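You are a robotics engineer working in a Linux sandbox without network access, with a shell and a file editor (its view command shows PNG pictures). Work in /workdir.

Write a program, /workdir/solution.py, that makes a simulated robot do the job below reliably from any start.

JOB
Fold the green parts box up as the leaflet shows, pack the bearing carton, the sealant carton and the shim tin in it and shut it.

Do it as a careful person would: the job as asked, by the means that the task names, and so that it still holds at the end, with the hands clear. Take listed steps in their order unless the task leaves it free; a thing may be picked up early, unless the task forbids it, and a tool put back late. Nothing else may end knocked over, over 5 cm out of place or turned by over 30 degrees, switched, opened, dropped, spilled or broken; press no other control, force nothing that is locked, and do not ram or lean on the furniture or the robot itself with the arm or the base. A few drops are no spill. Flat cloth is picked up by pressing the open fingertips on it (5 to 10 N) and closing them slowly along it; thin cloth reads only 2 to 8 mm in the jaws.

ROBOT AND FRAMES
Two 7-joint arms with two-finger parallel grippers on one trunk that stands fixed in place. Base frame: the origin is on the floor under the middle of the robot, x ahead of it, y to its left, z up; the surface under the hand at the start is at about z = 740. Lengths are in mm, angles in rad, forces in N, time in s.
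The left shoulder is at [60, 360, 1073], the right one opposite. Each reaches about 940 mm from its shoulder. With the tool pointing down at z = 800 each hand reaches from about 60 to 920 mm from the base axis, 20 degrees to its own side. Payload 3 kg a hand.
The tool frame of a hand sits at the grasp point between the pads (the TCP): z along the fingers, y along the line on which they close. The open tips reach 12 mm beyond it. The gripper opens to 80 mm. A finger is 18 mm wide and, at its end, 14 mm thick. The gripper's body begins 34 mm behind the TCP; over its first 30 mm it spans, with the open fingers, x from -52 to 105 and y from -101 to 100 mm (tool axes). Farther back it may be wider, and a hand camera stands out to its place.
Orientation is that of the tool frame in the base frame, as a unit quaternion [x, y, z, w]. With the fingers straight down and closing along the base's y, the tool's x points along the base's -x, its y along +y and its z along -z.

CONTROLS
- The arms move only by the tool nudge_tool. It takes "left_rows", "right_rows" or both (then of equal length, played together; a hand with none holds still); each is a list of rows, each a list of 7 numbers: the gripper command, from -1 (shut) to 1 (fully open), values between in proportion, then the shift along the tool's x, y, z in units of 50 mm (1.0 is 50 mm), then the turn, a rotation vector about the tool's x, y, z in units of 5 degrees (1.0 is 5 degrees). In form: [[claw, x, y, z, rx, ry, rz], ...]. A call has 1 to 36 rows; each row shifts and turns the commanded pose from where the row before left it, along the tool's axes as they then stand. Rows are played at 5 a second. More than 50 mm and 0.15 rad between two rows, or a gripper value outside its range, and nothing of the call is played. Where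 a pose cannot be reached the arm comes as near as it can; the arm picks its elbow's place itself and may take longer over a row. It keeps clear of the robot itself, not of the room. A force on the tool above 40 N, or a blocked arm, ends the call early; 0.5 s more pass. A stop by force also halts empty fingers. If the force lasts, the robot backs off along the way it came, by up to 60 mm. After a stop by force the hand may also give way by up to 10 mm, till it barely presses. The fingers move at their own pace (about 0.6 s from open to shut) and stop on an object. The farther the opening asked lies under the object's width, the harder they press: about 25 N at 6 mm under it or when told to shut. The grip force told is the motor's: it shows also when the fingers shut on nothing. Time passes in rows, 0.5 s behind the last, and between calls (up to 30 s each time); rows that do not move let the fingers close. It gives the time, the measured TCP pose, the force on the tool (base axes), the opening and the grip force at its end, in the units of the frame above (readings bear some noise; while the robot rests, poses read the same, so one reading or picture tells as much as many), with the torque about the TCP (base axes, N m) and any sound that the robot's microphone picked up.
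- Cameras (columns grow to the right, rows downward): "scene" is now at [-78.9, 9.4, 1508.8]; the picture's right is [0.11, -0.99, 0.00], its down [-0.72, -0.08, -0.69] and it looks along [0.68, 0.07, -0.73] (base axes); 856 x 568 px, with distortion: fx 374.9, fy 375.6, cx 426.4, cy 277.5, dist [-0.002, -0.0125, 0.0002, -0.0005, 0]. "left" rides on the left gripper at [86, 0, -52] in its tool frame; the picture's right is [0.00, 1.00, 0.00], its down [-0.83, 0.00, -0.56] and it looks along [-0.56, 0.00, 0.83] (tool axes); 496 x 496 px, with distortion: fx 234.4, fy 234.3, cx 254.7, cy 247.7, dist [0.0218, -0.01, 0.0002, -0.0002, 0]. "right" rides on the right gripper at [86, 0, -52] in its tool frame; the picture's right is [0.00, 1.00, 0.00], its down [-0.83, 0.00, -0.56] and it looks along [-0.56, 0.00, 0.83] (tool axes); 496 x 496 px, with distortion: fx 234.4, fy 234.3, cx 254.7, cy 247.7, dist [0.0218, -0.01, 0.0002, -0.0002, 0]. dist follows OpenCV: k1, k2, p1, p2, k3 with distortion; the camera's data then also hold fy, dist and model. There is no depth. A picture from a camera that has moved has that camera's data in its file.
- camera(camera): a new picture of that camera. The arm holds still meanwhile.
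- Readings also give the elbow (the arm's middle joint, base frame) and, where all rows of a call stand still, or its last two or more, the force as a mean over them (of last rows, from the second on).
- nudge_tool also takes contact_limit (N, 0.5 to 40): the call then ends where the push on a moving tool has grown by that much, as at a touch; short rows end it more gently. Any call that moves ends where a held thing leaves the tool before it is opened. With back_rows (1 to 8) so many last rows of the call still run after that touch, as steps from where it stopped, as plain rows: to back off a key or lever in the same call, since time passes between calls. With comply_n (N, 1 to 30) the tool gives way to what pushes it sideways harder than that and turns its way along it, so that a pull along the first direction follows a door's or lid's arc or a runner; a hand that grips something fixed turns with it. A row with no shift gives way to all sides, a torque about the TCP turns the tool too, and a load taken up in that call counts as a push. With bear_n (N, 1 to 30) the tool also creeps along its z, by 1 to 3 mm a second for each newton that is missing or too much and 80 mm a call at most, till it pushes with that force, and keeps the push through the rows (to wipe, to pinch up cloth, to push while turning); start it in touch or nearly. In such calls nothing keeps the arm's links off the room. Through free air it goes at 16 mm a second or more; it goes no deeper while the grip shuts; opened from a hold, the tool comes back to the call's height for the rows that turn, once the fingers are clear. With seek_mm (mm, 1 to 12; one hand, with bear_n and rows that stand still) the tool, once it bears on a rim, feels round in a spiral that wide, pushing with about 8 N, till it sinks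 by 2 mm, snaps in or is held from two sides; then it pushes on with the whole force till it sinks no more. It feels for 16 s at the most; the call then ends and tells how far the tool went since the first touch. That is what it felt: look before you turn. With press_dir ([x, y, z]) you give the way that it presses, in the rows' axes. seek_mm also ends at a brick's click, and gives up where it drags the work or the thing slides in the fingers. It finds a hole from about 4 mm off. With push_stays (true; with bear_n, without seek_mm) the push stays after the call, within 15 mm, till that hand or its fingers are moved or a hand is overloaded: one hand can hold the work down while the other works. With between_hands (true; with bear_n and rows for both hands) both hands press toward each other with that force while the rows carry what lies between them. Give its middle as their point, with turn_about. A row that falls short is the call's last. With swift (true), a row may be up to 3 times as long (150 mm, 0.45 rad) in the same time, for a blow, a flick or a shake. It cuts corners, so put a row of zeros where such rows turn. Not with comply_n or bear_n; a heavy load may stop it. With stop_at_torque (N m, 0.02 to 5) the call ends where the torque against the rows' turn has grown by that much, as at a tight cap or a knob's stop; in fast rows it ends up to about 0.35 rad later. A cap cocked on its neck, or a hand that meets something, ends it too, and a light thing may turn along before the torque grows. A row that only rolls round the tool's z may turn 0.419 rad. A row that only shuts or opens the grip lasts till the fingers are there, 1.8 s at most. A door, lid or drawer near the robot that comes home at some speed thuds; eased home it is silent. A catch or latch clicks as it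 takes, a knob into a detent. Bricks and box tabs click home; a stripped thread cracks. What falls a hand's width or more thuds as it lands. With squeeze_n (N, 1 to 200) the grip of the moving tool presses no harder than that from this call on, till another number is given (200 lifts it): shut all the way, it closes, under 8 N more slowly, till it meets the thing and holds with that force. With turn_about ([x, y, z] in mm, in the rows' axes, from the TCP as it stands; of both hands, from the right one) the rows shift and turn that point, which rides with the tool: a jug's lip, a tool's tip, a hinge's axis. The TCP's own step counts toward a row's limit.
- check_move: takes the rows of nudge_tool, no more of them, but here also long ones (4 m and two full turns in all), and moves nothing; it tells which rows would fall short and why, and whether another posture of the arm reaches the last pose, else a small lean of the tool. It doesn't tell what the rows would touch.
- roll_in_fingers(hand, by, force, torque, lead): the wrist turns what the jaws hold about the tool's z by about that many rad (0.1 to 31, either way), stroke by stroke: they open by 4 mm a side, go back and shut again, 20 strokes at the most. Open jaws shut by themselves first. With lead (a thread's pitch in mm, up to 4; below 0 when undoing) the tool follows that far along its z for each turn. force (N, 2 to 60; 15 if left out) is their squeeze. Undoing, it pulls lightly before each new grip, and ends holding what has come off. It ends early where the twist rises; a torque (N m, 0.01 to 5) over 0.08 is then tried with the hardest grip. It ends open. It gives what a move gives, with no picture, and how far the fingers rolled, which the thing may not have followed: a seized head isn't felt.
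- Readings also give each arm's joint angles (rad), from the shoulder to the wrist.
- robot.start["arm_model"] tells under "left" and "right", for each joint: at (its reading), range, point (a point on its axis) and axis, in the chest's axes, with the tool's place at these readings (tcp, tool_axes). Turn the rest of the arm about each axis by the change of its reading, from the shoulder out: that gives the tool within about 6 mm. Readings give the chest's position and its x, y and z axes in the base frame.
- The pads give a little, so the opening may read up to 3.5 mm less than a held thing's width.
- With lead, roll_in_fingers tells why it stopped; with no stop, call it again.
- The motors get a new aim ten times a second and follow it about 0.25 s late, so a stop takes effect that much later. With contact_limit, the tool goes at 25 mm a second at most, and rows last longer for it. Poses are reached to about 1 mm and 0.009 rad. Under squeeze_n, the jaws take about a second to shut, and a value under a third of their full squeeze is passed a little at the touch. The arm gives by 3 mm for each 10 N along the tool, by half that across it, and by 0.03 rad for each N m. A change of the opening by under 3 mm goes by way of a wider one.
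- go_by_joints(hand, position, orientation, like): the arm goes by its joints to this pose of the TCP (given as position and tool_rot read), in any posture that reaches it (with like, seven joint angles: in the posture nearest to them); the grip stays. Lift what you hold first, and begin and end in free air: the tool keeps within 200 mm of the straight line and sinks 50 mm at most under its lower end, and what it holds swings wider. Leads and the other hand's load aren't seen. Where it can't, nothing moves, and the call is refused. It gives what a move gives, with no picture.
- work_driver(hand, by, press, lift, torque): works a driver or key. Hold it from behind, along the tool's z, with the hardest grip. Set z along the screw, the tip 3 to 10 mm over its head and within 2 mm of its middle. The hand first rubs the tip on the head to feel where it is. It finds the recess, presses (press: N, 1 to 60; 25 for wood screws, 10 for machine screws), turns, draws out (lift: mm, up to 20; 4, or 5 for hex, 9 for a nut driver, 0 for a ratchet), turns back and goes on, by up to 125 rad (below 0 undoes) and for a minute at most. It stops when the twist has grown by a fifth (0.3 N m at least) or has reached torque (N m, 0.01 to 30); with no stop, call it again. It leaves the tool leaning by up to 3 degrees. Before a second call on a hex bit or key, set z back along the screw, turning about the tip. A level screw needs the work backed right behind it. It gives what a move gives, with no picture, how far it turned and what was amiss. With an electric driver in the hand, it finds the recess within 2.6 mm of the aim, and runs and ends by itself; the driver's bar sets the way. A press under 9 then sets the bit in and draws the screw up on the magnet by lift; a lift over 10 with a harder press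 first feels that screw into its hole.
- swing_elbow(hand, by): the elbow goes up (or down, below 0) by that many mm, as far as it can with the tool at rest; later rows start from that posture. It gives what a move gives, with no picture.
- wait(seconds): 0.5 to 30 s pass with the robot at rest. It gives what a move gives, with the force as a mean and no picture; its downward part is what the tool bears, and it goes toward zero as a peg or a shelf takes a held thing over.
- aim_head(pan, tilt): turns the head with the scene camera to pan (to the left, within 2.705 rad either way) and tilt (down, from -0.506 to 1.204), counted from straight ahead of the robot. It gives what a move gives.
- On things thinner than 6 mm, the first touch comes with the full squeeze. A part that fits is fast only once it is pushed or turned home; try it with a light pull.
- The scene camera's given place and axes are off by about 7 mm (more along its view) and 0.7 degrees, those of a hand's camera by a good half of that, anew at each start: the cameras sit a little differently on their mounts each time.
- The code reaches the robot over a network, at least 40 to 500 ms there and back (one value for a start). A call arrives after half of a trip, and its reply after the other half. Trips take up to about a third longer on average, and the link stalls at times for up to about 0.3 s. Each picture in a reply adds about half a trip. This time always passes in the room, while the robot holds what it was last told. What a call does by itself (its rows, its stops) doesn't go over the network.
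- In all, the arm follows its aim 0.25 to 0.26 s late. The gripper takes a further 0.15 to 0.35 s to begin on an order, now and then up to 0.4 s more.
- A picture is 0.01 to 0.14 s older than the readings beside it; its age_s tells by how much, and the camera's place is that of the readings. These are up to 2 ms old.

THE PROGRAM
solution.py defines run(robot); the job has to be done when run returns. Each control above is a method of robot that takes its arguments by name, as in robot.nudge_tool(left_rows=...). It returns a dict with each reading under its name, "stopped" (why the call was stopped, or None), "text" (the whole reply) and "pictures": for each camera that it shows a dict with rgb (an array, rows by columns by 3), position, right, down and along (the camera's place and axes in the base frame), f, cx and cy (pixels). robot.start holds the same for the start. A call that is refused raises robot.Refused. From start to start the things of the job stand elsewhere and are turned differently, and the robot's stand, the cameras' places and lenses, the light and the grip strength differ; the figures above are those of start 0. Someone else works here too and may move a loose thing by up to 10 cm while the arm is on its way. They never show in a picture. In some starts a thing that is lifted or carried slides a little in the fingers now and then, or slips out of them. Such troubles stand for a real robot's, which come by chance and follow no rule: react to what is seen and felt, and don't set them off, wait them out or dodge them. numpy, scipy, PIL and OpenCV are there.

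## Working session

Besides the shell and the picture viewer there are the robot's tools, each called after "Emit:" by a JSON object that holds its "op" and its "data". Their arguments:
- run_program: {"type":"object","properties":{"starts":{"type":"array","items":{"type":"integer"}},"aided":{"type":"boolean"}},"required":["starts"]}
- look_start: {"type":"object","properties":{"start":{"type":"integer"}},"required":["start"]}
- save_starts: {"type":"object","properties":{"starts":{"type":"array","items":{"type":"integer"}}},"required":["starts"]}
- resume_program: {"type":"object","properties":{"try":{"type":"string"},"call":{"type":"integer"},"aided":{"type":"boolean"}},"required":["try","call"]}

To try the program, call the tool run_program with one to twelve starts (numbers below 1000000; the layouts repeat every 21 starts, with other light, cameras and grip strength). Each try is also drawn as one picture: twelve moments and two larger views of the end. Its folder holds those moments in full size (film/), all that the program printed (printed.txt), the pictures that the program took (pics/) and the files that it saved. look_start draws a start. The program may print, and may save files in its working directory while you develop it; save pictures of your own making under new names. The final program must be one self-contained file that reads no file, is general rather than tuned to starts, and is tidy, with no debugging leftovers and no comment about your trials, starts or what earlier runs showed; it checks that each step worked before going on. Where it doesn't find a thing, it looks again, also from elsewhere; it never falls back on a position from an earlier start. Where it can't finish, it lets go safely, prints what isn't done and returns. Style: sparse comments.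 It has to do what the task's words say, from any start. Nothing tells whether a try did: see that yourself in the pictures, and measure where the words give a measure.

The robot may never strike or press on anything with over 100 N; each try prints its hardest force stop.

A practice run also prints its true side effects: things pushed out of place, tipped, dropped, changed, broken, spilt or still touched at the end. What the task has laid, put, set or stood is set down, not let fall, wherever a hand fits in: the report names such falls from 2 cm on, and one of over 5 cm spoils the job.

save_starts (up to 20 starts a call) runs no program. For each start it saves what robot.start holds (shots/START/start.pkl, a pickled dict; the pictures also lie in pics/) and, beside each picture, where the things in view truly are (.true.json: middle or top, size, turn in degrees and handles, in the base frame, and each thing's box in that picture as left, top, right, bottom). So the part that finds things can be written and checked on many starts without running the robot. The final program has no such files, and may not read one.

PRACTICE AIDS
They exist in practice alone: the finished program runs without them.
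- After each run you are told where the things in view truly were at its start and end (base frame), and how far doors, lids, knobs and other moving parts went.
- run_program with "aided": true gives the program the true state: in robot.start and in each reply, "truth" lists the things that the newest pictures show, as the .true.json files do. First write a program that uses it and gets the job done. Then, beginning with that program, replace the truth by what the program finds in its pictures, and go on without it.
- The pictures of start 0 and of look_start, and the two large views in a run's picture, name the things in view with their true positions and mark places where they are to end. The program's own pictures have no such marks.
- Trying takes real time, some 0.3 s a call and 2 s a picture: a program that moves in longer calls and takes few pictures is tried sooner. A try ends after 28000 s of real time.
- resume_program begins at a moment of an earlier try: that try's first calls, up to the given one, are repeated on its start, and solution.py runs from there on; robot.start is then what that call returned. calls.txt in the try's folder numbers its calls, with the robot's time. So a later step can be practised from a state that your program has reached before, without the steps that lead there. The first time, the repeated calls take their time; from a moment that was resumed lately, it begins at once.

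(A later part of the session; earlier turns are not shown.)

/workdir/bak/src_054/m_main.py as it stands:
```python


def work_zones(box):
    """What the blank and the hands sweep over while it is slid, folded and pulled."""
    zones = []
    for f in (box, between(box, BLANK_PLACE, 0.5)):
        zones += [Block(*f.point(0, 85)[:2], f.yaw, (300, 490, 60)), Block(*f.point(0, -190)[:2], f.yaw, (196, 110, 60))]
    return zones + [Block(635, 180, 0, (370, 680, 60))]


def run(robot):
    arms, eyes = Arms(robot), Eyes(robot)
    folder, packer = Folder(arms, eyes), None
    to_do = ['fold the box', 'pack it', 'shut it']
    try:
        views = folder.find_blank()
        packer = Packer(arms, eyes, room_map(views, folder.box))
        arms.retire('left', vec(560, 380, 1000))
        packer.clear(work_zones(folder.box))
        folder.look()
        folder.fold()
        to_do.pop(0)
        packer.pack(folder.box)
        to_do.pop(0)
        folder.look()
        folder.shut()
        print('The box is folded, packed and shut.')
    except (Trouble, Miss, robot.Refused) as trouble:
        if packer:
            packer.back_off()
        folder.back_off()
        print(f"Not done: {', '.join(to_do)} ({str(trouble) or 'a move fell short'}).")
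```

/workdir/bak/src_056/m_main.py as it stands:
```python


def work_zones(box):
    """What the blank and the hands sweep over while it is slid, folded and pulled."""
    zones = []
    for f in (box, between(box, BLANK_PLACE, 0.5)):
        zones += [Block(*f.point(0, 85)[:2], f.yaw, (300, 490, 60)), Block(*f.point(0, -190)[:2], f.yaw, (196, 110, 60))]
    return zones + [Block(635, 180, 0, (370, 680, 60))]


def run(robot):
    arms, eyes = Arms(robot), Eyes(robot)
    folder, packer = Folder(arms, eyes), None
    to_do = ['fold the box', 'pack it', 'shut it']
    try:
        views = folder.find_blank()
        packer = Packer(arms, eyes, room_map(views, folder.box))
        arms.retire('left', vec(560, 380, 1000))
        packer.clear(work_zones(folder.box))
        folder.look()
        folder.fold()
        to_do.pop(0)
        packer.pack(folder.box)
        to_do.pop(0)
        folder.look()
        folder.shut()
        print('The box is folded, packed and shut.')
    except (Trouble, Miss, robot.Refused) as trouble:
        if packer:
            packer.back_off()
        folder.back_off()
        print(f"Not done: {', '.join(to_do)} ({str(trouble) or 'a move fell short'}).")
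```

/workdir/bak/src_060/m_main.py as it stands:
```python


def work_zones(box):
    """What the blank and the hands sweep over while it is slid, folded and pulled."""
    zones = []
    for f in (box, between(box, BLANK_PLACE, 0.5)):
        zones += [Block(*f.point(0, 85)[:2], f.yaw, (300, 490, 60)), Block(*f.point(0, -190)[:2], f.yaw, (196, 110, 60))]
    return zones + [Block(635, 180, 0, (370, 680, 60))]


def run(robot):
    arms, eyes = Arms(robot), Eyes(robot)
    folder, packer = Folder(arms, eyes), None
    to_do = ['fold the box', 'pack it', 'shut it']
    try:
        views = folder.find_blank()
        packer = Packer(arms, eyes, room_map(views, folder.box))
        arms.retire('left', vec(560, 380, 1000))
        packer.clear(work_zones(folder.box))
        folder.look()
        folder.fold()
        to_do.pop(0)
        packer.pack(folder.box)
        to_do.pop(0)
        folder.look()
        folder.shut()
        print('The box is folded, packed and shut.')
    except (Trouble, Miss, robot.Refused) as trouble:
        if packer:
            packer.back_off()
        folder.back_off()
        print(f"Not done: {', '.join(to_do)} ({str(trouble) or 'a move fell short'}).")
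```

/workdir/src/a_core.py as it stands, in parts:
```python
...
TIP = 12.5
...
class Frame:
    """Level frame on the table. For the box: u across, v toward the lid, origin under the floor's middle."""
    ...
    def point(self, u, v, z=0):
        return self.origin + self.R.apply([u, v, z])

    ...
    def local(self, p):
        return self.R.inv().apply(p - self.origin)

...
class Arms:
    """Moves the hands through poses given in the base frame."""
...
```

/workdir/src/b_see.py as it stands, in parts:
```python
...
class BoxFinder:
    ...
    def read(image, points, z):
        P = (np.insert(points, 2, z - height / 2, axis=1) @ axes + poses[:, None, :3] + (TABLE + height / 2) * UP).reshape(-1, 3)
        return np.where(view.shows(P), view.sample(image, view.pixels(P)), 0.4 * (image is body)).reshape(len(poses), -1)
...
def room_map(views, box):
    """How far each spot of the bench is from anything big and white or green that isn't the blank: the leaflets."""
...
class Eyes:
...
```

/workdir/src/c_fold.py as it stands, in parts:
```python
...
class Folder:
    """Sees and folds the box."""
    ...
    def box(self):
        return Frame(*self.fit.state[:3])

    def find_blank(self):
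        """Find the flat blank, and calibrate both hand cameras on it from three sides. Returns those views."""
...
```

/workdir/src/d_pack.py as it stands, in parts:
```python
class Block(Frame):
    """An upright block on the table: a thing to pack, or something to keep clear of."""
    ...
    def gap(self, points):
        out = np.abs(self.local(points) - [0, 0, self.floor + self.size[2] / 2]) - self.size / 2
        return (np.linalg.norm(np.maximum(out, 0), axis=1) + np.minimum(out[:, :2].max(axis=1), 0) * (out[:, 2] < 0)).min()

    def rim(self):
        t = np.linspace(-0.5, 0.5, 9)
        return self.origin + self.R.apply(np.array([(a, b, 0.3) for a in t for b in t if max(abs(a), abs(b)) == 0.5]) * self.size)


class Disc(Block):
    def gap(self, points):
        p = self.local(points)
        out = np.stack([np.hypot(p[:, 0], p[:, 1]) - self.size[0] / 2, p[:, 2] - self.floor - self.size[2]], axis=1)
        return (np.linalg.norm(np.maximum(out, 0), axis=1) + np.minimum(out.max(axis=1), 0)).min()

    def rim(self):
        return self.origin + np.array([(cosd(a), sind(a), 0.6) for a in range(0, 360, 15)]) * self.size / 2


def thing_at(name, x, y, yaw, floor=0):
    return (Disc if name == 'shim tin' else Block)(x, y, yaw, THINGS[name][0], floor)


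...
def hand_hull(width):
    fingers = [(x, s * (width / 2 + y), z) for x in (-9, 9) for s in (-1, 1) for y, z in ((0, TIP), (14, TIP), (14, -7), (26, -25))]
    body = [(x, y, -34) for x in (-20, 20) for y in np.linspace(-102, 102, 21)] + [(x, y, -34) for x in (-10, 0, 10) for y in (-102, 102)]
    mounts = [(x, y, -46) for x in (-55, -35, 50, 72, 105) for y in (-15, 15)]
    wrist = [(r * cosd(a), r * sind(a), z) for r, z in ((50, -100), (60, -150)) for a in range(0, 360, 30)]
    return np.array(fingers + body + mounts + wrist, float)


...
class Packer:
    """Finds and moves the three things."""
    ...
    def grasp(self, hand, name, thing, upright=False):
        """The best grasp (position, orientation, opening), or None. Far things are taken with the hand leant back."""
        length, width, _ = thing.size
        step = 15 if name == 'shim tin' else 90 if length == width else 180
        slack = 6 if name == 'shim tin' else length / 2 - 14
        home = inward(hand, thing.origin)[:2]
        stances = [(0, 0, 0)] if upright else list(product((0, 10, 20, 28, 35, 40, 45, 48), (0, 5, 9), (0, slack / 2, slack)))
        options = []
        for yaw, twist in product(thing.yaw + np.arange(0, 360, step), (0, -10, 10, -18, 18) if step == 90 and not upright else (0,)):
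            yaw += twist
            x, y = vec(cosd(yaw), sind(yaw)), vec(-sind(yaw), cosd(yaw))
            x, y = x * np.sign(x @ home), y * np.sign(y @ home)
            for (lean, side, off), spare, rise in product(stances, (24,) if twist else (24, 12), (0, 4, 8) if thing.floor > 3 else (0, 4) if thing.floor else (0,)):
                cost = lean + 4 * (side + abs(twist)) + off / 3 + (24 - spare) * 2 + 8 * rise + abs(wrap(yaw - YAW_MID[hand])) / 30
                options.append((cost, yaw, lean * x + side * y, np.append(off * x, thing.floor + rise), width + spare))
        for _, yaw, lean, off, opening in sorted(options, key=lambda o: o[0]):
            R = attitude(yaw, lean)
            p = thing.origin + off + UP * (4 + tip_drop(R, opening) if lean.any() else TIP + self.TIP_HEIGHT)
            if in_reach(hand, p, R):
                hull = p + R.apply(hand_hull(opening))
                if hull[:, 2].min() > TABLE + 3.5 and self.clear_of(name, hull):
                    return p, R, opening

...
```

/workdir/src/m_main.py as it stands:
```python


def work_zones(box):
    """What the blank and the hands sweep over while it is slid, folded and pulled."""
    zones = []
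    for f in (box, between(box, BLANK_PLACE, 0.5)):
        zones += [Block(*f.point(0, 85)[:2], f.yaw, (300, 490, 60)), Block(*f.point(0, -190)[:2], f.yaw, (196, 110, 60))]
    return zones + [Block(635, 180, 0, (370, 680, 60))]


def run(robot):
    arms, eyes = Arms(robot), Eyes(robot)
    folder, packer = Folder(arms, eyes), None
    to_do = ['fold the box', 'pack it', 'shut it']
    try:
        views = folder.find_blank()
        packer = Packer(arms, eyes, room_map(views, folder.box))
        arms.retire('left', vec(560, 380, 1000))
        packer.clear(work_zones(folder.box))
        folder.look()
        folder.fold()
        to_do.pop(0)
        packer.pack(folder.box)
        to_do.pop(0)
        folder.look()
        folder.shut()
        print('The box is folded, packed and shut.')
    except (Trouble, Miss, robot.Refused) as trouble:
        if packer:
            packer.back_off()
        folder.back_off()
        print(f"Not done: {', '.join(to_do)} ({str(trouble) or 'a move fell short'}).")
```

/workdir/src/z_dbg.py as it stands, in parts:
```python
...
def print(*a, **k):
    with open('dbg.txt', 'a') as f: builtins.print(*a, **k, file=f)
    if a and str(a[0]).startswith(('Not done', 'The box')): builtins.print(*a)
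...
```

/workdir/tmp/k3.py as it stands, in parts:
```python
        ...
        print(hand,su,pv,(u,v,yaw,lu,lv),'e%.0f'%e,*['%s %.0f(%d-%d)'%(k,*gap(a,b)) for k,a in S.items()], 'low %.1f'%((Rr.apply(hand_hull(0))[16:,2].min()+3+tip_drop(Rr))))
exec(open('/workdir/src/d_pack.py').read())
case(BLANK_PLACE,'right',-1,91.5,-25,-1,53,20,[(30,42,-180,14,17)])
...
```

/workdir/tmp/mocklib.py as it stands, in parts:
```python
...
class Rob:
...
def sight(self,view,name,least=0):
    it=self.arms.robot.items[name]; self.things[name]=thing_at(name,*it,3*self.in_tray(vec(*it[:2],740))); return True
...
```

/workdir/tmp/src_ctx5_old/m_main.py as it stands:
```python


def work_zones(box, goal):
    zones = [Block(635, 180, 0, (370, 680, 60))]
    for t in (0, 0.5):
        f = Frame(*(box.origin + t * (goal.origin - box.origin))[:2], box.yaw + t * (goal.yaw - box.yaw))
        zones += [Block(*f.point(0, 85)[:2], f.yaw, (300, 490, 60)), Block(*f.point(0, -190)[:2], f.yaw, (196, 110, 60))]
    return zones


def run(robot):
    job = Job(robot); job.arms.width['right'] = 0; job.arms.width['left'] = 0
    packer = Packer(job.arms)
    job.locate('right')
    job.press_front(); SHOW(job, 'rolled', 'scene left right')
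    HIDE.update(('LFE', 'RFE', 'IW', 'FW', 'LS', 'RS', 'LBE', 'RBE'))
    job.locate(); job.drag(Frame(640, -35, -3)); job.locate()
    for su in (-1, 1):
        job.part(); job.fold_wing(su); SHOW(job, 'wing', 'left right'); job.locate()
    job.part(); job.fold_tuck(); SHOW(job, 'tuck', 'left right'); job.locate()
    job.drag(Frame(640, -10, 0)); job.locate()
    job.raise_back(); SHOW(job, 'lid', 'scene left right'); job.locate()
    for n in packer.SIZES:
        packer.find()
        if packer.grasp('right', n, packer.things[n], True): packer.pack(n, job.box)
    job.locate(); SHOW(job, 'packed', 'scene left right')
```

```bash
cd /workdir; cat src/c_fold.py
```

```text
FINGER = np.array([(x, y * max(14, 14 - (z + 7) * 2 / 3), z) for x in (-9, 9) for y in (-1, 1) for z in np.arange(TIP, -26, -2)])
BLANK_PLACE = Frame(640, 130, -2)
TRAY_PLACE = Frame(640, -35, -3)


class Pusher:
    """Poses of the shut fingers at a crease: r is measured outward from it, z up from the table."""

    def __init__(self, origin, out, along, R, drift=0):
        self.origin, self.out, self.along, self.R, self.drift = origin, out, along, R, drift

    def pose(self, r, z, roll=15, skew=0, corner=1):
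        Q = turn(np.cross(UP, self.along), roll) * turn(np.cross(self.along, self.out), skew)
        side = corner * 14 * self.along
        return self.origin + r * self.out + z * UP + side - Q.apply(side - 9 * self.out - TIP * UP), Q * self.R, 0

    def on_flap(self, length, angle):
        r = length - 10
        if angle < 75:
            p, R, _ = self.pose(length * cosd(angle) - 2, length * sind(angle) - 12)
        else:
            p, R, _ = self.pose(r * cosd(angle), 1.5 + r * sind(angle) - 1.5 * cosd(angle))
        return p + np.interp(angle, [55, 90], [0, self.drift]) * self.along, R, 0


def arc(start, end, step=7):
    return np.linspace(start, end, int(abs(end - start) / step) + 2)[1:]


def between(a, b, t):
    return Frame(*(a.origin + t * (b.origin - a.origin))[:2], a.yaw + t * (b.yaw - a.yaw))


class Folder:
    """Sees and folds the box."""

    def __init__(self, arms, eyes):
        self.arms, self.eyes = arms, eyes
        self.fit = BoxFinder()

    @property
    def box(self):
        return Frame(*self.fit.state[:3])

    def find_blank(self):
        """Find the flat blank, and calibrate both hand cameras on it from three sides. Returns those views."""
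        arms, eyes, fit = self.arms, self.eyes, self.fit
        for attempt in range(3):
            if attempt:
                arms.fly({h: (vec(500, s * (200 + 120 * attempt), 1040), attitude(0), 80) for h, s in zip(HANDS, (1, -1))})
            for mount in eyes.mounts.values():
                mount[:] = 0
            views = eyes.views('scene', *HANDS)
            fit.state[:3] = 700, 200, 0
            fit.search(views, 260 + 60 * attempt, 20, 42 + 24 * attempt, 6)
            fit.search(views, 18, 6, 6, 2)
            lid, front = np.minimum(self.box.point(-20, 240), (660, 560, TABLE)), np.minimum(self.box.point(-20, -150), (660, 80, TABLE))
            views = []
            for yaw, height in ((0, 230), (80, 160), (150, 200)):
                arms.fly({'left': (lid + height * UP, attitude(-yaw), 80), 'right': (front + height * UP, attitude(yaw), 80)}, slack=40)
                views += eyes.views(*HANDS)
            fit.search(views, 18, 6, 6, 2)
            if fit.refine(views, (16, 11, 7, 5, 4, 3), [eyes.mounts[h] for h in HANDS]) > 0.7:
                return views
        raise Trouble('the flat box was not found')

    def look(self, *creases):
        """Measure the box's place and angles; the named creases may have turned far."""
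        fit, tall = self.fit, self.fit['back'] > 0.5 or 'lid' in creases
        known = fit.state.copy()
        for attempt in range(3):
            fit.state = known.copy()
            spots = [('left', (-140, 200, 290), 0), ('right', (-140, -110, 290), 0)] if tall else [('left', (0, 235, 220), -90), ('right', (0, -110, 220), 90)]
            self.part()
            for hand, (u, v, z), yaw in spots[::-1] if self.box.local(self.arms.aim['right'][0])[1] > 50 else spots:
                p = drawn_in(hand, self.box.point(u + 20 * attempt, v, z + 35 * attempt))
                with suppress(Miss):
                    self.arms.fly({hand: (p, self.box.tool(yaw), 80)}, z - 30, 40)
            views = self.eyes.views(*HANDS)
            if attempt:
                fit.search(views + self.eyes.views('scene'), 140, 14, 30, 5)
            if self.measure(views, creases) > 0.6:
                return
        raise Trouble('the box is no longer seen as it should be')

    def part(self):
        """Take the lifted hands apart, so that they can rise and turn freely."""
        aim = self.arms.aim
        short = 270 - (aim['left'][0] - aim['right'][0])[1]
        if short > 10:
            self.arms.play({h: [(aim[h][0] + vec(0, short * share, 0), aim[h][1])] for h, share in zip(HANDS, (0.3, -0.7))}, free=True)

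    def measure(self, views, creases):
        fit = self.fit
        for _ in range(2):
            fit.search(views, 24, 6, 10, 2)
            fit.refine(views, (7, 4))
            for name in creases:
                if name == 'inner':
                    fit.swing(views, ('front', 'top', 'inner'), [(90, 89, 91), (35, 17, 6), *product(range(30, 75, 4), (30, 55), (45, 60, 75))])
                elif name == 'front':
                    fit.swing(views, ('front', 'top', 'inner'), [(0, 0, 0), *product(range(3, 75, 3), [17], [6])])
                elif name == 'lid':
                    fit.swing(views, ('back', 'lid'), [(a, b - a) for a, b in product(range(0, 91, 6), range(0, 184, 3)) if -7 < b - a < min(2 * a, 97)])
                else:
                    fit.swing(views, [name], np.arange(-20 if name[0] == 'ear' else 0, 125, 5))
            quality = fit.refine(views, (5, 3, 3))
            if quality > 0.8:
                break
        return quality

    def back_off(self):
        arms = self.arms
        for hand in HANDS:
            if arms.width[hand] < 1.5 < arms.opening(hand):
                arms.grip(hand, 40)
            arms.shift(hand, max(TABLE + 130 - arms.aim[hand][0][2], 20) * UP, free=True)

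    def achieve(self, what, done, act, *creases, tries=6):
        """Act and look, till it is done."""
        for _ in range(tries):
            if done():
                return
            try:
                act()
            except Miss:
                self.back_off()
            self.look(*creases)
        if not done():
            raise Trouble(what + ' did not work')

    def near(self, place, distance, spin):
        return np.linalg.norm(self.box.origin - place.origin) < distance and abs(self.box.yaw - place.yaw) < spin

    def hold(self, hand, u, v, R, force=28, draw=0.1):
        """Pin the card to the table with the fingertips."""
        arms, drop = self.arms, tip_drop(R)
        arms.fly({hand: (self.box.point(u, v, drop + 12), R, 0)})
        p = self.box.point(u, v, drop + 1.5)
        arms.go(hand, p, R, step=2.7)
        # The arm gives outward under load; drawing it in cancels that.
        path = [(p + draw * force * inward(hand, p) * min(i / 4, 1), R) for i in range(9)]
        arms.play({hand: path}, press=-UP, bear_n=force, push_stays=True)
        if arms.force(hand)[2] < force / 2:
            raise Miss

    def let_go(self, hand):
        p, R = self.arms.aim[hand]
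        if not self.arms.play({hand: [(p + 15 * UP, R), (p + 95 * UP, R)]}, free=True):
            self.arms.go(hand, p + 95 * UP, R, free=True)

    def prise(self, hand, pusher, length, height, force):
        """Lift a flat flap by its edge: one corner of the fingertip starts it, the other steps under."""
        arms = self.arms
        arms.fly({hand: pusher.pose(length + 7, 8, 0, 5, -1)})
        arms.play({hand: [pusher.pose(length + 6, 2, 0, 5, -1)]}, step=3, free=True)
        arms.play({hand: [pusher.pose(length + 5, 0, 0, 5, -1), pusher.pose(length, 0, 0, 5, -1)]}, step=2.5)

        def reach(z):
            return np.sqrt(length ** 2 - z ** 2)
        path = [pusher.pose(length, 0, 0, 5, -1)] * 6
        path += [pusher.pose(reach(z), z, np.degrees(np.arcsin(z / 28)), 5, -1) for z in np.linspace(0, 7.2, 7)[1:]]
        path += [pusher.pose(reach(7.2), 7.2, 15, skew, -1) for skew in (2.5, 0)]
        path += [pusher.pose(reach(7.2), 0, 15, skew) for skew in (-2.5, -5)]
        path += [pusher.pose(reach(z), z - 7.2, 15, -5) for z in np.linspace(9, height, 16)]
        self.bear_along(hand, pusher, path, force)

    def heave(self, hand, pusher, length, start, end, force, under=1.5):
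        """Take a flap that stands a little off the table further up, with the finger well under its edge."""
        arms = self.arms
        clear = (arms.aim[hand][0] - pusher.pose(length + 4, 0)[0]) @ pusher.out
        arms.play({hand: [(arms.aim[hand][0] - min(clear, 0) * pusher.out, arms.aim[hand][1])]}, step=8, free=True)
        arms.play({hand: [pusher.pose(length + 4, under + 4), pusher.pose(length + 2, under)]}, step=8, free=True)
        path = [pusher.pose(length * cosd(a), under + length * (sind(a) - sind(start))) for a in np.linspace(start, end, 20)]
        arms.play({hand: path[:1]}, step=2)
        self.bear_along(hand, pusher, path[:1] * 6 + path[1:], force)

    def bear_along(self, hand, pusher, path, force):
        self.arms.play({hand: path}, press=-pusher.out, bear_n=force)
        if (path[-1][0] - self.arms.pose(hand)[0]) @ pusher.out > 32:
            raise Miss

    def lift_flap(self, hand, pusher, length, angle):
        """Bring a flap up to about 55 degrees, or the finger to one that stands so already."""
        if angle < 9:
            self.prise(hand, pusher, length, 0.66 * length, 8.5)
        else:
            self.arms.fly({hand: pusher.pose(length + 6, 20)})
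        if angle < 42:
            self.heave(hand, pusher, length, max(angle - 3, 14), 55, 6.8)

    def fold_flap(self, hand, pusher, length, angle, top):
        """Card springs back to about 0.6 of its bend, so the flap is held well past upright for a while."""
        arms = self.arms
        self.lift_flap(hand, pusher, length, angle)
        arms.play({hand: [pusher.on_flap(length, a) for a in arc(56, top)]}, step=12)
        arms.wait(7)
        arms.play({hand: [pusher.on_flap(length, a) for a in arc(top, 75, 10)] + [pusher.on_flap(length, 50)]})
        arms.shift(hand, 55 * UP, free=True)

    def carry(self):
        """Take the blank by its two ends and slide it to where both hands reach all of it."""
        arms, box, goal = self.arms, self.box, BLANK_PLACE

        def ends(box, gap, z):
            goals = {}
            for hand, u, v, yaw in (('left', 40, 386 + gap, -90), ('right', -40, -219 - gap, 90)):
                R = box.tool(yaw, -15)
                goals[hand] = (box.point(u, v, z + tip_drop(R)), R, 0)
            return goals
        arms.fly(ends(box, 9, 10))
        arms.play({h: [g] for h, g in ends(box, 9, 2).items()}, step=4, free=True)
        arms.play({h: [ends(box, 7, 0.2)[h], ends(box, -2.5, 0.2)[h]] for h in HANDS}, step=3)
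        n = int(np.linalg.norm(goal.origin - box.origin) / 12 + abs(goal.yaw - box.yaw) / 2) + 2
        arms.must({h: [ends(between(box, goal, t), -2.5, 0.2)[h] for t in np.linspace(0, 1, n)[1:]] for h in HANDS})
        arms.play({h: [ends(goal, 5, 0.5)[h]] for h in HANDS}, step=3)
        self.fit.state[:3] = *goal.origin[:2], goal.yaw
        arms.play({h: [ends(goal, 8, 95)[h]] for h in HANDS}, free=True)

    def place_blank(self):
        self.achieve('sliding the blank into reach', lambda: self.near(BLANK_PLACE, 25, 9), self.carry)

    def fold_side(self, su):
        self.place_blank()
        box, fit = self.box, self.fit
        hand, other = HANDS if su > 0 else HANDS[::-1]
        R = box.tool(-180 if su > 0 else 0)
        self.arms.fly({hand: (box.point(su * 160, su * 60, 110), R, 0)})
        if su > 0:
            self.hold(other, -30, -48, box.tool(0, 0, -20))
        else:
            self.hold(other, 30, 42, box.tool(-180, 14, 17), draw=0.16)
        self.fold_flap(hand, Pusher(box.point(su * 91.5, su * 25), box.way(su, 0), box.way(0, su), R, 20), 53, fit['side', su], 163)
        fit['side', su], fit['ear', su, 1], fit['ear', su, -1] = 87, -14, -14
        self.let_go(other)

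    def fold_ear(self, hand, su, sv, top):
        box, arms = self.box, self.arms
        R = box.tool(0, 0, sv * 20)
        hull = (box.R.inv() * R).apply(FINGER)

        def at(angle, height, spare=0):
            finger = hull[hull[:, 2] + tip_drop(R) + min(height, 18) < 54]
            swing = turn(UP, su * sv * angle)
            out = swing.apply([su, 0, 0])
            p = vec(su * 91.5, sv * 93, height + tip_drop(R)) + 42 * swing.apply([0, sv, 0])
            return box.point(*(p + (1.5 + spare - (finger @ out).min()) * out)), R, 0
        arms.fly({hand: at(-15, 14, 22)})
        arms.play({hand: [at(a, np.interp(a, [20, 100], [14, 18])) for a in arc(-15, top, 10)]}, contact_limit=10)
        arms.wait(4)
        path = [at(a, np.interp(a, [110, top], [14, 18])) for a in arc(top, 60, 10)]
        if sv < 0:
            # Bending the ear draws the side wall outward, so that is nudged upright again.
            path += [(box.point(su * u, v, 18 + tip_drop(R)), R) for u, v in ((114, -122), (114, -76), (103, -76), (99, -76), (99, -76), (110, -76))]
        arms.play({hand: path + [(path[-1][0] + 75 * UP, R)]}, step=14, free=True)
        self.fit['ear', su, sv] = 84

    def fold_ears(self, sv):
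        self.place_blank()
        box = self.box
        hand, other = HANDS if sv > 0 else HANDS[::-1]
        self.arms.fly({hand: (box.point(0, sv * 150, 120), box.tool(0, 0, sv * 20), 0)})
        self.hold(other, 0, -180 if sv > 0 else 135, box.tool(sv * 90, 0, -sv * 10), 24)
        for su in (1, -1):
            if self.fit['ear', su, sv] < 72:
                self.fold_ear(hand, su, sv, 146)
        self.let_go(other)

    def raise_front(self):
        box, arms, fit = self.box, self.arms, self.fit
        arms.fly({'right': (box.point(0, -230, 110), box.tool(90), 0)})
        self.hold('left', 0, 50, box.tool(0), 22)
        pusher = Pusher(box.point(0, -96.5), box.way(0, -1), box.way(-1, 0), box.tool(90))
        if fit['front'] < 9:
            self.prise('right', pusher, 111, 72, 4)
        self.heave('right', pusher, 111, 13, 55, 3.5, 6)
        arms.play({'right': [pusher.pose(110 * cosd(a) - 1.5, 110 * sind(a) - 20) for a in arc(56, 102, 5)]})
        arms.play({'right': [pusher.pose(110 * cosd(a), 110 * sind(a) - 20) for a in arc(100, 45, 8)] + [pusher.pose(105, 100)]})
        fit['front'], fit['top'], fit['inner'] = 40, 17, 6
        self.let_go('left')

    def astride(self, s, z, w=56, lean=0):
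        """The right hand over the front wall: its inner pad stands s inside the crease, that fingertip z over the table."""
        R = self.box.tool(0, 0, -lean)
        return self.box.point(0, -96.5 + s, z) - R.apply([0, w / 2, TIP]), R, w

    def roll_front(self):
        """One finger rolls the inner wall over the ears, and the jaws draw both walls together."""
        arms, fit, at = self.arms, self.fit, self.astride
        arms.clicks = 0
        arms.fly({'right': at(-110, 100)})
        self.hold('left', 0, 125, self.box.tool(-90, 0, 12), 24)
        if fit['top'] + fit['inner'] < 60:
            path = [at(-105, 60)] + [at(108 * cosd(180 - a) - 16, 108 * sind(a) - 14) for a in arc(50, 90, 8)]
            path += [at(42 * cosd(a) - 10, 57 + 42 * sind(a)) for a in arc(80, 35, 10)] + [at(33, 72), at(40, 65), at(42, 58), at(39, 51), at(32, 44)]
        else:
            # The wall is hooked over already: the outer finger raises it first.
            path = [at(-70, 85, 76, 30), at(-20, 64, 76, 30), at(62, 78, 76, 30)] + [at(36, 63, 44, 30)] * 5 + [at(32, 44, 44)]
        fit['front'], fit['top'], fit['inner'] = 50, 35, 60
        # Spiralling in keeps the narrow top steep, so that the tabs pass over the floor.
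        arms.must({'right': path + [at(25, 38), at(19, 34), at(19, 34)]}, step=7)
        for s, z, w, narrower in ((23, 33, 56, 44), (22, 31, 44, 33), (21, 28, 33, 23), (15, 24, 23, 14)):
            arms.go('right', *at(s, z, w), step=5)
            if arms.grip('right', narrower) > max(narrower + 5, 26):
                raise Miss
        self.let_go('left')

    def lock_front(self):
        """With both walls pinched, the palm presses on their top till the tabs click home."""
        arms, fit, at = self.arms, self.fit, self.astride
        if fit['front'] < 80:
            self.roll_front()
        else:
            arms.fly({'right': at(22, 24, 36)})
        for z, squeeze in ((17, 8), (19, 16), (22, 200)):
            arms.go('right', at(3.5, z, 0)[0])
            if arms.grip('right', 0, squeeze) < 11:
                break
        else:
            raise Miss
        arms.grip('right', 0, 8)
        arms.go('right', at(3.5, 9, 0)[0], step=3)
        for force in (20, 30, 34, 35.5, 35.5, 35.5):
            arms.lean_on('right', force)
            arms.wait(0.5 if force < 32 else 3)
            if arms.clicks >= 2:
                self.seat_front()
                break
        fit['front'], fit['top'], fit['inner'] = 90, 89, 91
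        for su in (-1, 1):
            fit['side', su], fit['ear', su, -1] = 89.5, 90
        arms.go('right', at(3.5, 14, 0)[0], step=4)
        self.release_front(60)

    def seat_front(self):
        """The pinch holds the inner wall back, so the last of the way is pressed with the jaws loose."""
        arms = self.arms
        arms.go('right', self.astride(3.5, 14, 0)[0], step=4)
        arms.grip('right', 16)
        arms.go('right', self.astride(3.5, 9, 0)[0], step=3)
        for force in (25, 32, 34.5, 34.5):
            arms.lean_on('right', force)
            arms.wait(0.5 if force < 33 else 5)

    def release_front(self, width):
        self.arms.grip('right', width)
        self.arms.shift('right', 90 * UP, free=True)

    def drag(self):
        """Pull the tray by its front wall till the lid lies in reach of both hands."""
        box, arms, goal = self.box, self.arms, TRAY_PLACE
        arms.fly({'right': (box.point(0, -93, 75 + TIP), box.tool(0), 36)})
        arms.must({'right': [(box.point(0, -93, 22 + TIP), box.tool(0))]}, step=12, contact_limit=12)
        if not 6 < arms.grip('right', 0) < 13:
            raise Miss
        arms.must({'right': [(goal.point(0, -93, 22 + TIP), goal.tool(0))]}, step=15)
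        self.fit.state[:3] = *goal.origin[:2], goal.yaw
        self.release_front(44)

    def place_tray(self, distance=18):
        self.achieve('pulling the tray into reach', lambda: self.near(TRAY_PLACE, distance, 5.5), self.drag)

    def fold_wing(self, su):
        self.place_tray()
        box, angle = self.box, self.fit['wing', su]
        hand, other = HANDS if su > 0 else HANDS[::-1]
        R = box.tool(-180 if su > 0 else 0)
        self.arms.fly({'left': (box.point(100, 370, 130), box.tool(-180), 0)})
        if su > 0:
            self.hold(other, -48, 228, box.tool(0, -10, -21))
        else:
            self.arms.fly({'right': (box.point(-160, 150, 110), R, 0)})
            self.hold(other, 45, 285, box.tool(-180, 20, 20), draw=0.16)
        pusher = Pusher(box.point(su * 87.4, 256 + su * 24), box.way(su, 0), box.way(0, su), R, 10)
        self.fold_flap(hand, pusher, 44, angle, 160 if angle < 70 else 162)
        self.fit['wing', su] = 90
        self.let_go(other)

    def fold_tuck(self):
        """The flap is bent no further than needed: its spring is what holds the lid shut."""
        self.place_tray()
        box, arms = self.box, self.arms
        arms.fly({'left': (box.point(0, 400, 110), box.tool(-90), 0)})
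        self.hold('right', 0, 194, box.tool(0, 0, -20))
        pusher = Pusher(box.point(0, 332.5), box.way(0, 1), box.way(1, 0), box.tool(-90))
        self.lift_flap('left', pusher, 44.5, self.fit['flap'])
        R = box.tool(-90, 0, 12)

        def at(a):
            return box.point(0, 332.5 + 34 * cosd(a) + 1.5 * sind(a), 1.5 + 34 * sind(a)) - R.apply([-9, 0, TIP]), R, 0
        arms.play({'left': [pusher.on_flap(44.5, 68)] + [at(a) for a in arc(72, 112)]}, step=12)
        arms.wait(4)
        arms.play({'left': [at(a) for a in arc(112, 40, 10)]})
        arms.shift('left', 70 * UP, free=True)
        self.fit['flap'] = 65
        self.let_go('right')

    def hold_tray(self):
        """Press the tray down with the right palm across both side walls."""
        arms, R = self.arms, self.box.tool(90, 0, -15)
        p = self.box.point(0, -62, 54.5) - R.apply([20, 0, -34])
        arms.fly({'right': (p + 14 * UP, R, 0)})
        arms.go('right', p + 4 * UP, step=3)
        arms.touch('right', -8 * UP, 2)
        arms.stay('right', 9, press=-UP, bear_n=24, push_stays=True)

    def raise_back(self):
        """Lift the lid by its flap, kept taut so that the back wall's crease gives and not the lid's."""
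        box, arms, fit = self.box, self.arms, self.fit
        start, bend = fit['back'] + fit['lid'], fit['flap'] + 4

        def pinch(angle, r=30):
            span = np.interp(angle, [0, 25, 70], [236, 235.5, 234.8])
            flap = angle + min(bend, np.interp(angle, [0, 50, 91], [70, 56, 16]))
            way = vec(0, 96.5, 1.5) + span * vec(0, cosd(angle), sind(angle)) + r * vec(0, cosd(flap), sind(flap))
            return box.point(*way), box.tool(0, 0, 90 - flap)
        arms.fly({'left': (*pinch(start, 75), 32)}, 95 + 4 * start)
        self.hold_tray()
        arms.play({'left': [pinch(start)]}, step=10)
        if not 0.8 < arms.grip('left', 0) < 7:
            raise Miss
        arms.play({'left': [pinch(a) for a in arc(start, 91, 4)]})
        arms.wait(8)
        arms.play({'left': [pinch(a) for a in arc(91, 34, 4)]})
        arms.grip('left', 40)
        arms.play({'left': [pinch(34, 110)]}, free=True)
        fit['back'], fit['lid'] = 34, 0
        self.let_go('right')

    def fold(self):
        """Steps 2 to 7 of the leaflet."""
        fit = self.fit
        self.place_blank()
        for su in (-1, 1):
            self.achieve('folding a side up', lambda: fit['side', su] > 80, lambda: self.fold_side(su), ('side', su))
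        for sv in (1, -1):
            self.achieve('folding the ears in', lambda: min(fit['ear', su, sv] for su in (-1, 1)) >= 72, lambda: self.fold_ears(sv),
                         ('ear', -1, sv), ('ear', 1, sv))
        self.achieve('raising the front wall', lambda: fit['front'] > 28, self.raise_front, 'front')
        self.achieve('locking the front wall', lambda: fit['front'] > 83 and self.arms.clicks >= 2, self.lock_front, 'inner')
        for su in (-1, 1):
            self.achieve('folding a wing up', lambda: fit['wing', su] > 84, lambda: self.fold_wing(su), ('wing', su))
        self.achieve('folding the flap up', lambda: fit['flap'] > 52, self.fold_tuck, 'flap')
        self.achieve('raising the back wall', lambda: fit['back'] + fit['lid'] > 26, self.raise_back, 'lid', 'flap')

    def on_lid(self, angle, reach=None):
        """The open left hand with its nearer finger on the lid; angle 0 is flat open, 180 shut."""
        wall = min(angle - max(self.fit['lid'], 0) - 6, 90) if angle < 140 else 90
        near = np.interp(angle, [150, 156, 162], [82.5, 78, 84]) / cosd(min(180 - angle, 89))
        reach = reach or min(np.interp(angle, [75, 100], [172, 155]), near)
        R = self.box.tool(0, 0, np.interp(angle, [45, 90], [35, 25]))
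        normal = self.box.way(0, sind(angle), -cosd(angle))
        p = self.box.point(0, 96.5 + 53.1 * cosd(wall) + reach * cosd(angle), 1.5 + 53.1 * sind(wall) + reach * sind(angle))
        return p + (1.5 + max(0, -R.apply([0, 14, 0]) @ normal)) * normal - R.apply([0, -54, TIP]), R, 80

    def on_tuck(self, angle, tuck, reach):
        """The shut right fingers on the lid's flap."""
        R, way = self.box.tool(90, 0, -25), angle + tuck
        p = vec(0, 96.5, 54.6) + 183 * vec(0, cosd(angle), sind(angle)) + reach * vec(0, cosd(way), sind(way)) + 1.5 * vec(0, sind(way), -cosd(way))
        return self.box.point(*p) - R.apply([-9, 0, TIP]), R, 0

    def shut_lid(self):
        """The left hand swings the lid over and ends with a finger behind the back wall; the right tucks the flap in."""
        box, arms, fit, lid = self.box, self.arms, self.fit, self.on_lid
        start, aside = np.clip(fit['back'] + fit['lid'] - 12, 25, 150), (box.point(0, -185, 110), box.tool(90, 0, -25), 0)
        arms.fly({'right': aside})
        arms.fly({'left': lid(start, 235 if start < 100 else None)}, 300)
        arms.play({'left': [lid(a) for a in (start, *arc(start, max(start, 110), 5))]}, step=15)
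        arms.must({'left': [lid(a) for a in arc(max(start, 110), 162, 2)]}, contact_limit=8)
        for tuck in (110, 114, 118):
            arms.play({'right': [self.on_tuck(162, a, np.interp(a, [60, 100], [32, 27])) for a in arc(-10, tuck, 8)]}, contact_limit=10)
            shares = np.linspace(0, 1, 10)[1:]
            arms.play({'left': [lid(162 + 11 * t) for t in shares], 'right': [self.on_tuck(162 + 7 * t, tuck, 27 - 5 * t) for t in shares]})
            arms.play({'right': [aside]}, step=15)
            down = any(arms.go('left', *lid(182), step=1.5, contact_limit=12) for _ in range(3))
            arms.wait(10)
            # A flap that has missed lies on the front wall and holds the lid up.
            if down and arms.force('left')[2] < 6.5:
                break
            arms.play({'left': [lid(a) for a in arc(178, 162, 4)]})
        p, R = arms.aim['left']
        arms.play({'left': [(p + box.way(0, 20, 80), R), (p + box.way(0, 150, 190), R)]}, step=20, free=True)
        fit['back'], fit['lid'], fit['flap'] = 89, 92, 87

    def shut(self):
        self.achieve('shutting the lid', lambda: self.fit['back'] + self.fit['lid'] > 173, self.shut_lid, 'lid', tries=3)
```

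```bash
cd /workdir; cat >> tmp/mocklib.py <<'EOF'
def survey(self,views,name):
    self.arms.robot.moves.append('S'); return sight(self,None,name)
Packer.survey=survey
EOF
time python3 tmp/mc.py 0 150
```

```text
5 shim [681. -83. 144.] in there is no room left for the sealant carton 250 ['ra0'] 5
13 seal [ 624. -180.  170.] out the sealant carton lies where it cannot be moved 170 ['ra0', 'ri0'] 3
37 seal [672. -96. 179.] in ok 81 ['ra0', 'ri0'] 1
41 shim [698.  21.  63.] in ok 82 ['ra0', 'ra0'] 2
45 bear [696. -67. 140.] in ok 84 ['ra0', 'S', 'S', 'S', 'ri0', 'S', 'S', 'S'] 3
55 seal [716. -47.  91.] in ok 85 ['ra0', 'ri0'] 0
58 seal [ 759. -145.   59.] out the sealant carton lies where it cannot be moved 167 ['ra0', 'ri0'] 2
69 bear [686. -76. 147.] in there is no room left for the shim tin 231 ['ra0', 'S', 'S', 'S'] 7
79 seal [ 664. -105.    1.] in ok 86 ['S', 'S', 'S', 'ra0', 'S', 'S', 'S', 'ri0', 'S', 'S', 'S'] 1
91 seal [628.  17. 163.] in ok 84 ['ra0', 'ri0', 'S', 'S', 'S'] 1
129 bear [687.   5.  63.] in there is no room left for the shim tin 231 ['ra0', 'S', 'S', 'S'] 5
149 shim [686. -81.  36.] in there is no room left for the sealant carton 250 ['ra0'] 2
150 bad 6 tmax 7
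real	2m16.355s
user	4m5.073s
sys	0m4.672s
```

```bash
cd /workdir; cat > tmp/t31.py <<'EOF'
from mocklib import *
r=Rob(5); arms=Arms(r); F=Folder(arms,Eyes(r)); V=F.find_blank()
P=Packer(arms,Eyes(r),room_map(V,F.box)); box=tray=Frame(648,-35,0)
P.tray=box
walls = [(0, -93, 186, 10), (0, 93, 186, 4), (-92, 0, 4, 190), (92, 0, 4, 190)]
P.fixed = [Block(*box.point(u, v)[:2], box.yaw, (du, dv, 58 if v < 0 else 54)) for u, v, du, dv in walls]
for name,yaws in (('shim tin',[0]),('bearing carton',[0,30,45]),('sealant carton',[90,60,0])):
  for yaw in yaws:
    print(name,yaw)
    for v in range(60,-70,-12):
        row=''
        for u in range(-60,61,6):
            t=thing_at(name,*box.point(u,v)[:2],yaw,3); P.things={name:t}
            if np.abs(box.local(t.rim())[:,:2]).max()>89: row+=' '; continue
            row+='o' if P.grasp('right',name,t,True) else '.'
        print('%4d'%v,row)
EOF
python3 tmp/t31.py
```

```text
shim tin 0
  60 ooooooooooooooooooooo
  48 ooooooooooooooooooooo
  36 ooo.ooooooooooooo.ooo
  24 ooooooooooooooooooooo
  12 ooooooooooooooooooooo
   0 ooooooooooooooooooooo
 -12 ooooooooooooooooooooo
 -24 ooooooooooooooooooooo
 -36 ooo.ooooooooooooo.ooo
 -48 ooo...ooooooooo...ooo
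 -60 ooo...ooooooooo...ooo
bearing carton 0
  60 ooo...ooooooooo...ooo
  48 ooooooooooooooooooooo
  36 ooo...ooooooooo...ooo
  24 ooooooooooooooooooooo
  12 ooooooooooooooooooooo
   0 ooooooooooooooooooooo
 -12 ooooooooooooooooooooo
 -24 ooooooooooooooooooooo
 -36 ooo...ooooooooo...ooo
 -48 ooo...ooooooooo...ooo
 -60 ooo...ooooooooo...ooo
bearing carton 30
  60                      
  48   ...ooooooooooo...  
  36   ...ooooooooooo...  
  24   ooooooooooooooooo  
  12   ooooooooooooooooo  
   0   ooooooooooooooooo  
 -12   ooooooooooooooooo  
 -24   ooooooooooooooooo  
 -36   ...ooooooooooo...  
 -48   ...ooooooooooo...  
 -60                      
bearing carton 45
  60                      
  48   .................  
  36   ..ooooooooooooo..  
  24   ..ooooooooooooo..  
  12   ..ooooooooooooo..  
   0   ..ooooooooooooo..  
 -12   ..ooooooooooooo..  
 -24   ..ooooooooooooo..  
 -36   ..ooooooooooooo..  
 -48   .................  
 -60                      
sealant carton 90
  60                      
  48                      
  36                      
  24 ....ooooooooooooo....
  12 ....ooooooooooooo....
   0 ....ooooooooooooo....
 -12 ....ooooooooooooo....
 -24 ....ooooooooooooo....
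 -36                      
 -48                      
 -60                      
sealant carton 60
  60                      
  48                      
  36                      
  24    .ooooooooooooo.   
  12    .ooooooooooooo.   
   0    .ooooooooooooo.   
 -12    .ooooooooooooo.   
 -24    .ooooooooooooo.   
 -36                      
 -48                      
 -60                      
sealant carton 0
  60      ...........     
  48      ...........     
  36      ooooooooooo     
  24      ooooooooooo     
  12      ooooooooooo     
   0      ooooooooooo     
 -12      ooooooooooo     
 -24      ooooooooooo     
 -36      ooooooooooo     
 -48      ...........     
 -60      ...........     
```

```bash
cd /workdir; cat > tmp/t32.py <<'EOF'
from mocklib import *
r=Rob(13); arms=Arms(r); F=Folder(arms,Eyes(r)); V=F.find_blank()
P=Packer(arms,Eyes(r),room_map(V,F.box)); box=tray=Frame(648,-35,0)
P.tray=box
walls = [(0, -93, 186, 10), (0, 93, 186, 4), (-92, 0, 4, 190), (92, 0, 4, 190)]
P.fixed = [Block(*box.point(u, v)[:2], box.yaw, (du, dv, 58 if v < 0 else 54)) for u, v, du, dv in walls]
for name,yaws in (('shim tin',[0]),('bearing carton',[0,30]),('sealant carton',[90,60,30,0,170,135])):
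  for yaw in yaws:
    print(name,yaw)
    for v in range(-115,-200,-10):
        row=''
        for u in range(-60,141,20):
            t=thing_at(name,*box.point(u,v)[:2],yaw,0); P.things={name:t}
            if min(w.gap(t.rim()) for w in P.fixed)<0 or box.local(t.rim())[:,1].max()>-98: row+=' '; continue
            row+='o' if P.grasp('right',name,t,True) else 'l' if P.grasp('right',name,t) else '.'
        if row.strip() and row.strip('o'): print('%4d'%v,row)
EOF
python3 tmp/t32.py
```

```text
shim tin 0
bearing carton 0
bearing carton 30
-135 llllllloooo
-145 llllllooooo
-155 llllloooooo
-165 llllooooooo
sealant carton 90
sealant carton 60
-165 ooollllllll
sealant carton 30
-145 ll.........
-155 lll........
-165 lll........
-175 lllllllllll
-185 lllllllllll
-195 llllllllllo
sealant carton 0
-115 .........oo
-125 .........oo
-135 .........oo
-145 llllllllloo
-155 llllllllloo
-165 llllllllloo
-175 llllllllloo
-185 llllllllloo
-195 llllllllloo
sealant carton 170
-125 .........oo
-135 ........loo
-145 l.......loo
-155 llllllllloo
-165 llllllllloo
-175 llllllllloo
-185 llllllllloo
-195 llllllllooo
sealant carton 135
-155 llllllloooo
-165 llllllooooo
-175 llllllooooo
-185 llllloooooo
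```

```bash
cd /workdir; python3 - <<'EOF'
import re
p='src/d_pack.py'; s=open(p).read()
s=s.replace("""    return np.array(fingers + body + mounts + wrist, float)""","""    jaws = [(0, y, TIP) for y in np.linspace(-width / 2, width / 2, 15)]
    return np.array(fingers + body + mounts + wrist + jaws, float)""")
s=s.replace("""            for (lean, side, off), spare, rise in product(stances, (24,) if twist else (24, 12), (0, 4, 8) if thing.floor > 3 else (0, 4) if thing.floor else (0,)):
""","""            for (lean, side, off), spare, rise in product(stances, spares[:1] if twist else spares, rises):
""")
s=s.replace("""        options = []
        for yaw, twist in product(thing.yaw""","""        spares = (24, 12, 8) if thing.floor else (24, 12)
        rises = (0, 4, 8) if thing.floor > 3 else (0, 4) if thing.floor else (0,)
        options = []
        for yaw, twist in product(thing.yaw""")
s=s.replace("(-92, 0, 4, 190), (92, 0, 4, 190)]","(-93, 0, 2, 190), (93, 0, 2, 190)]")
open(p,'w').write(s)
EOF
sed -i 's/(-92, 0, 4, 190), (92, 0, 4, 190)/(-93, 0, 2, 190), (93, 0, 2, 190)/' tmp/t31.py tmp/t32.py; python3 tmp/t31.py | head -50; cat runs/049_start18/state03.json
```

```text
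shim tin 0
  60 .ooooooooooooooooooo.
  48 ooooooooooooooooooooo
  36 .ooooooooooooooooooo.
  24 ooooooooooooooooooooo
  12 ooooooooooooooooooooo
   0 ooooooooooooooooooooo
 -12 ooooooooooooooooooooo
 -24 ooooooooooooooooooooo
 -36 .ooooooooooooooooooo.
 -48 .ooooooooooooooooooo.
 -60 .ooooooooooooooooooo.
bearing carton 0
  60 .ooooooooooooooooooo.
  48 ooooooooooooooooooooo
  36 .ooooooooooooooooooo.
  24 ooooooooooooooooooooo
  12 ooooooooooooooooooooo
   0 ooooooooooooooooooooo
 -12 ooooooooooooooooooooo
 -24 ooooooooooooooooooooo
 -36 .ooooooooooooooooooo.
 -48 .ooooooooooooooooooo.
 -60 .ooooooooooooooooooo.
bearing carton 30
  60                      
  48   o.ooooooooooooo.o  
  36   o.ooooooooooooo.o  
  24   ooooooooooooooooo  
  12   ooooooooooooooooo  
   0   ooooooooooooooooo  
 -12   ooooooooooooooooo  
 -24   ooooooooooooooooo  
 -36   o.ooooooooooooo.o  
 -48   o.ooooooooooooo..  
 -60                      
bearing carton 45
  60                      
  48   .................  
  36   .ooooooooooooooo.  
  24   .ooooooooooooooo.  
  12   .ooooooooooooooo.  
   0   .ooooooooooooooo.  
 -12   .ooooooooooooooo.  
 -24   .ooooooooooooooo.  
 -36   .ooooooooooooooo.  
 -48   .................  
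 -60                      
sealant carton 90
  60                      
{"t": 1244.6, "state": [640.4713406524564, -35.00900933902651, -3.0330697380225606, 87.16777453955932, 80.00009671725634, 100.0, 32.81486305896378, -0.0002650354033108156, 43.569384091405965, 88.04240483912635, 87.49147454659945, 88.80988085184322, 82.25563921684673, 88.14091145275107, 93.99754409662027, 88.48905663099136, 83.48732414852873], "mounts": {"left": [-2.9780523415451134, -0.2694042588805069, -4.684576510809732, 0.05919075759189425, 0.15209240657444353, -0.4977304801301672], "right": [2.2944239040726333, 5.1859863228698755, -8.624099740698986, -0.1144703763389966, 0.2358661717834551, -0.7278291937302196], "scene": [0.0, 0.0, 0.0, 0.0, 0.0, 0.0]}, "clicks": 2, "things": {"sealant carton":[681,-40,87,3],"bearing carton":[613,-5,-5,3],"shim tin":[609,-73,0,3]}}
```

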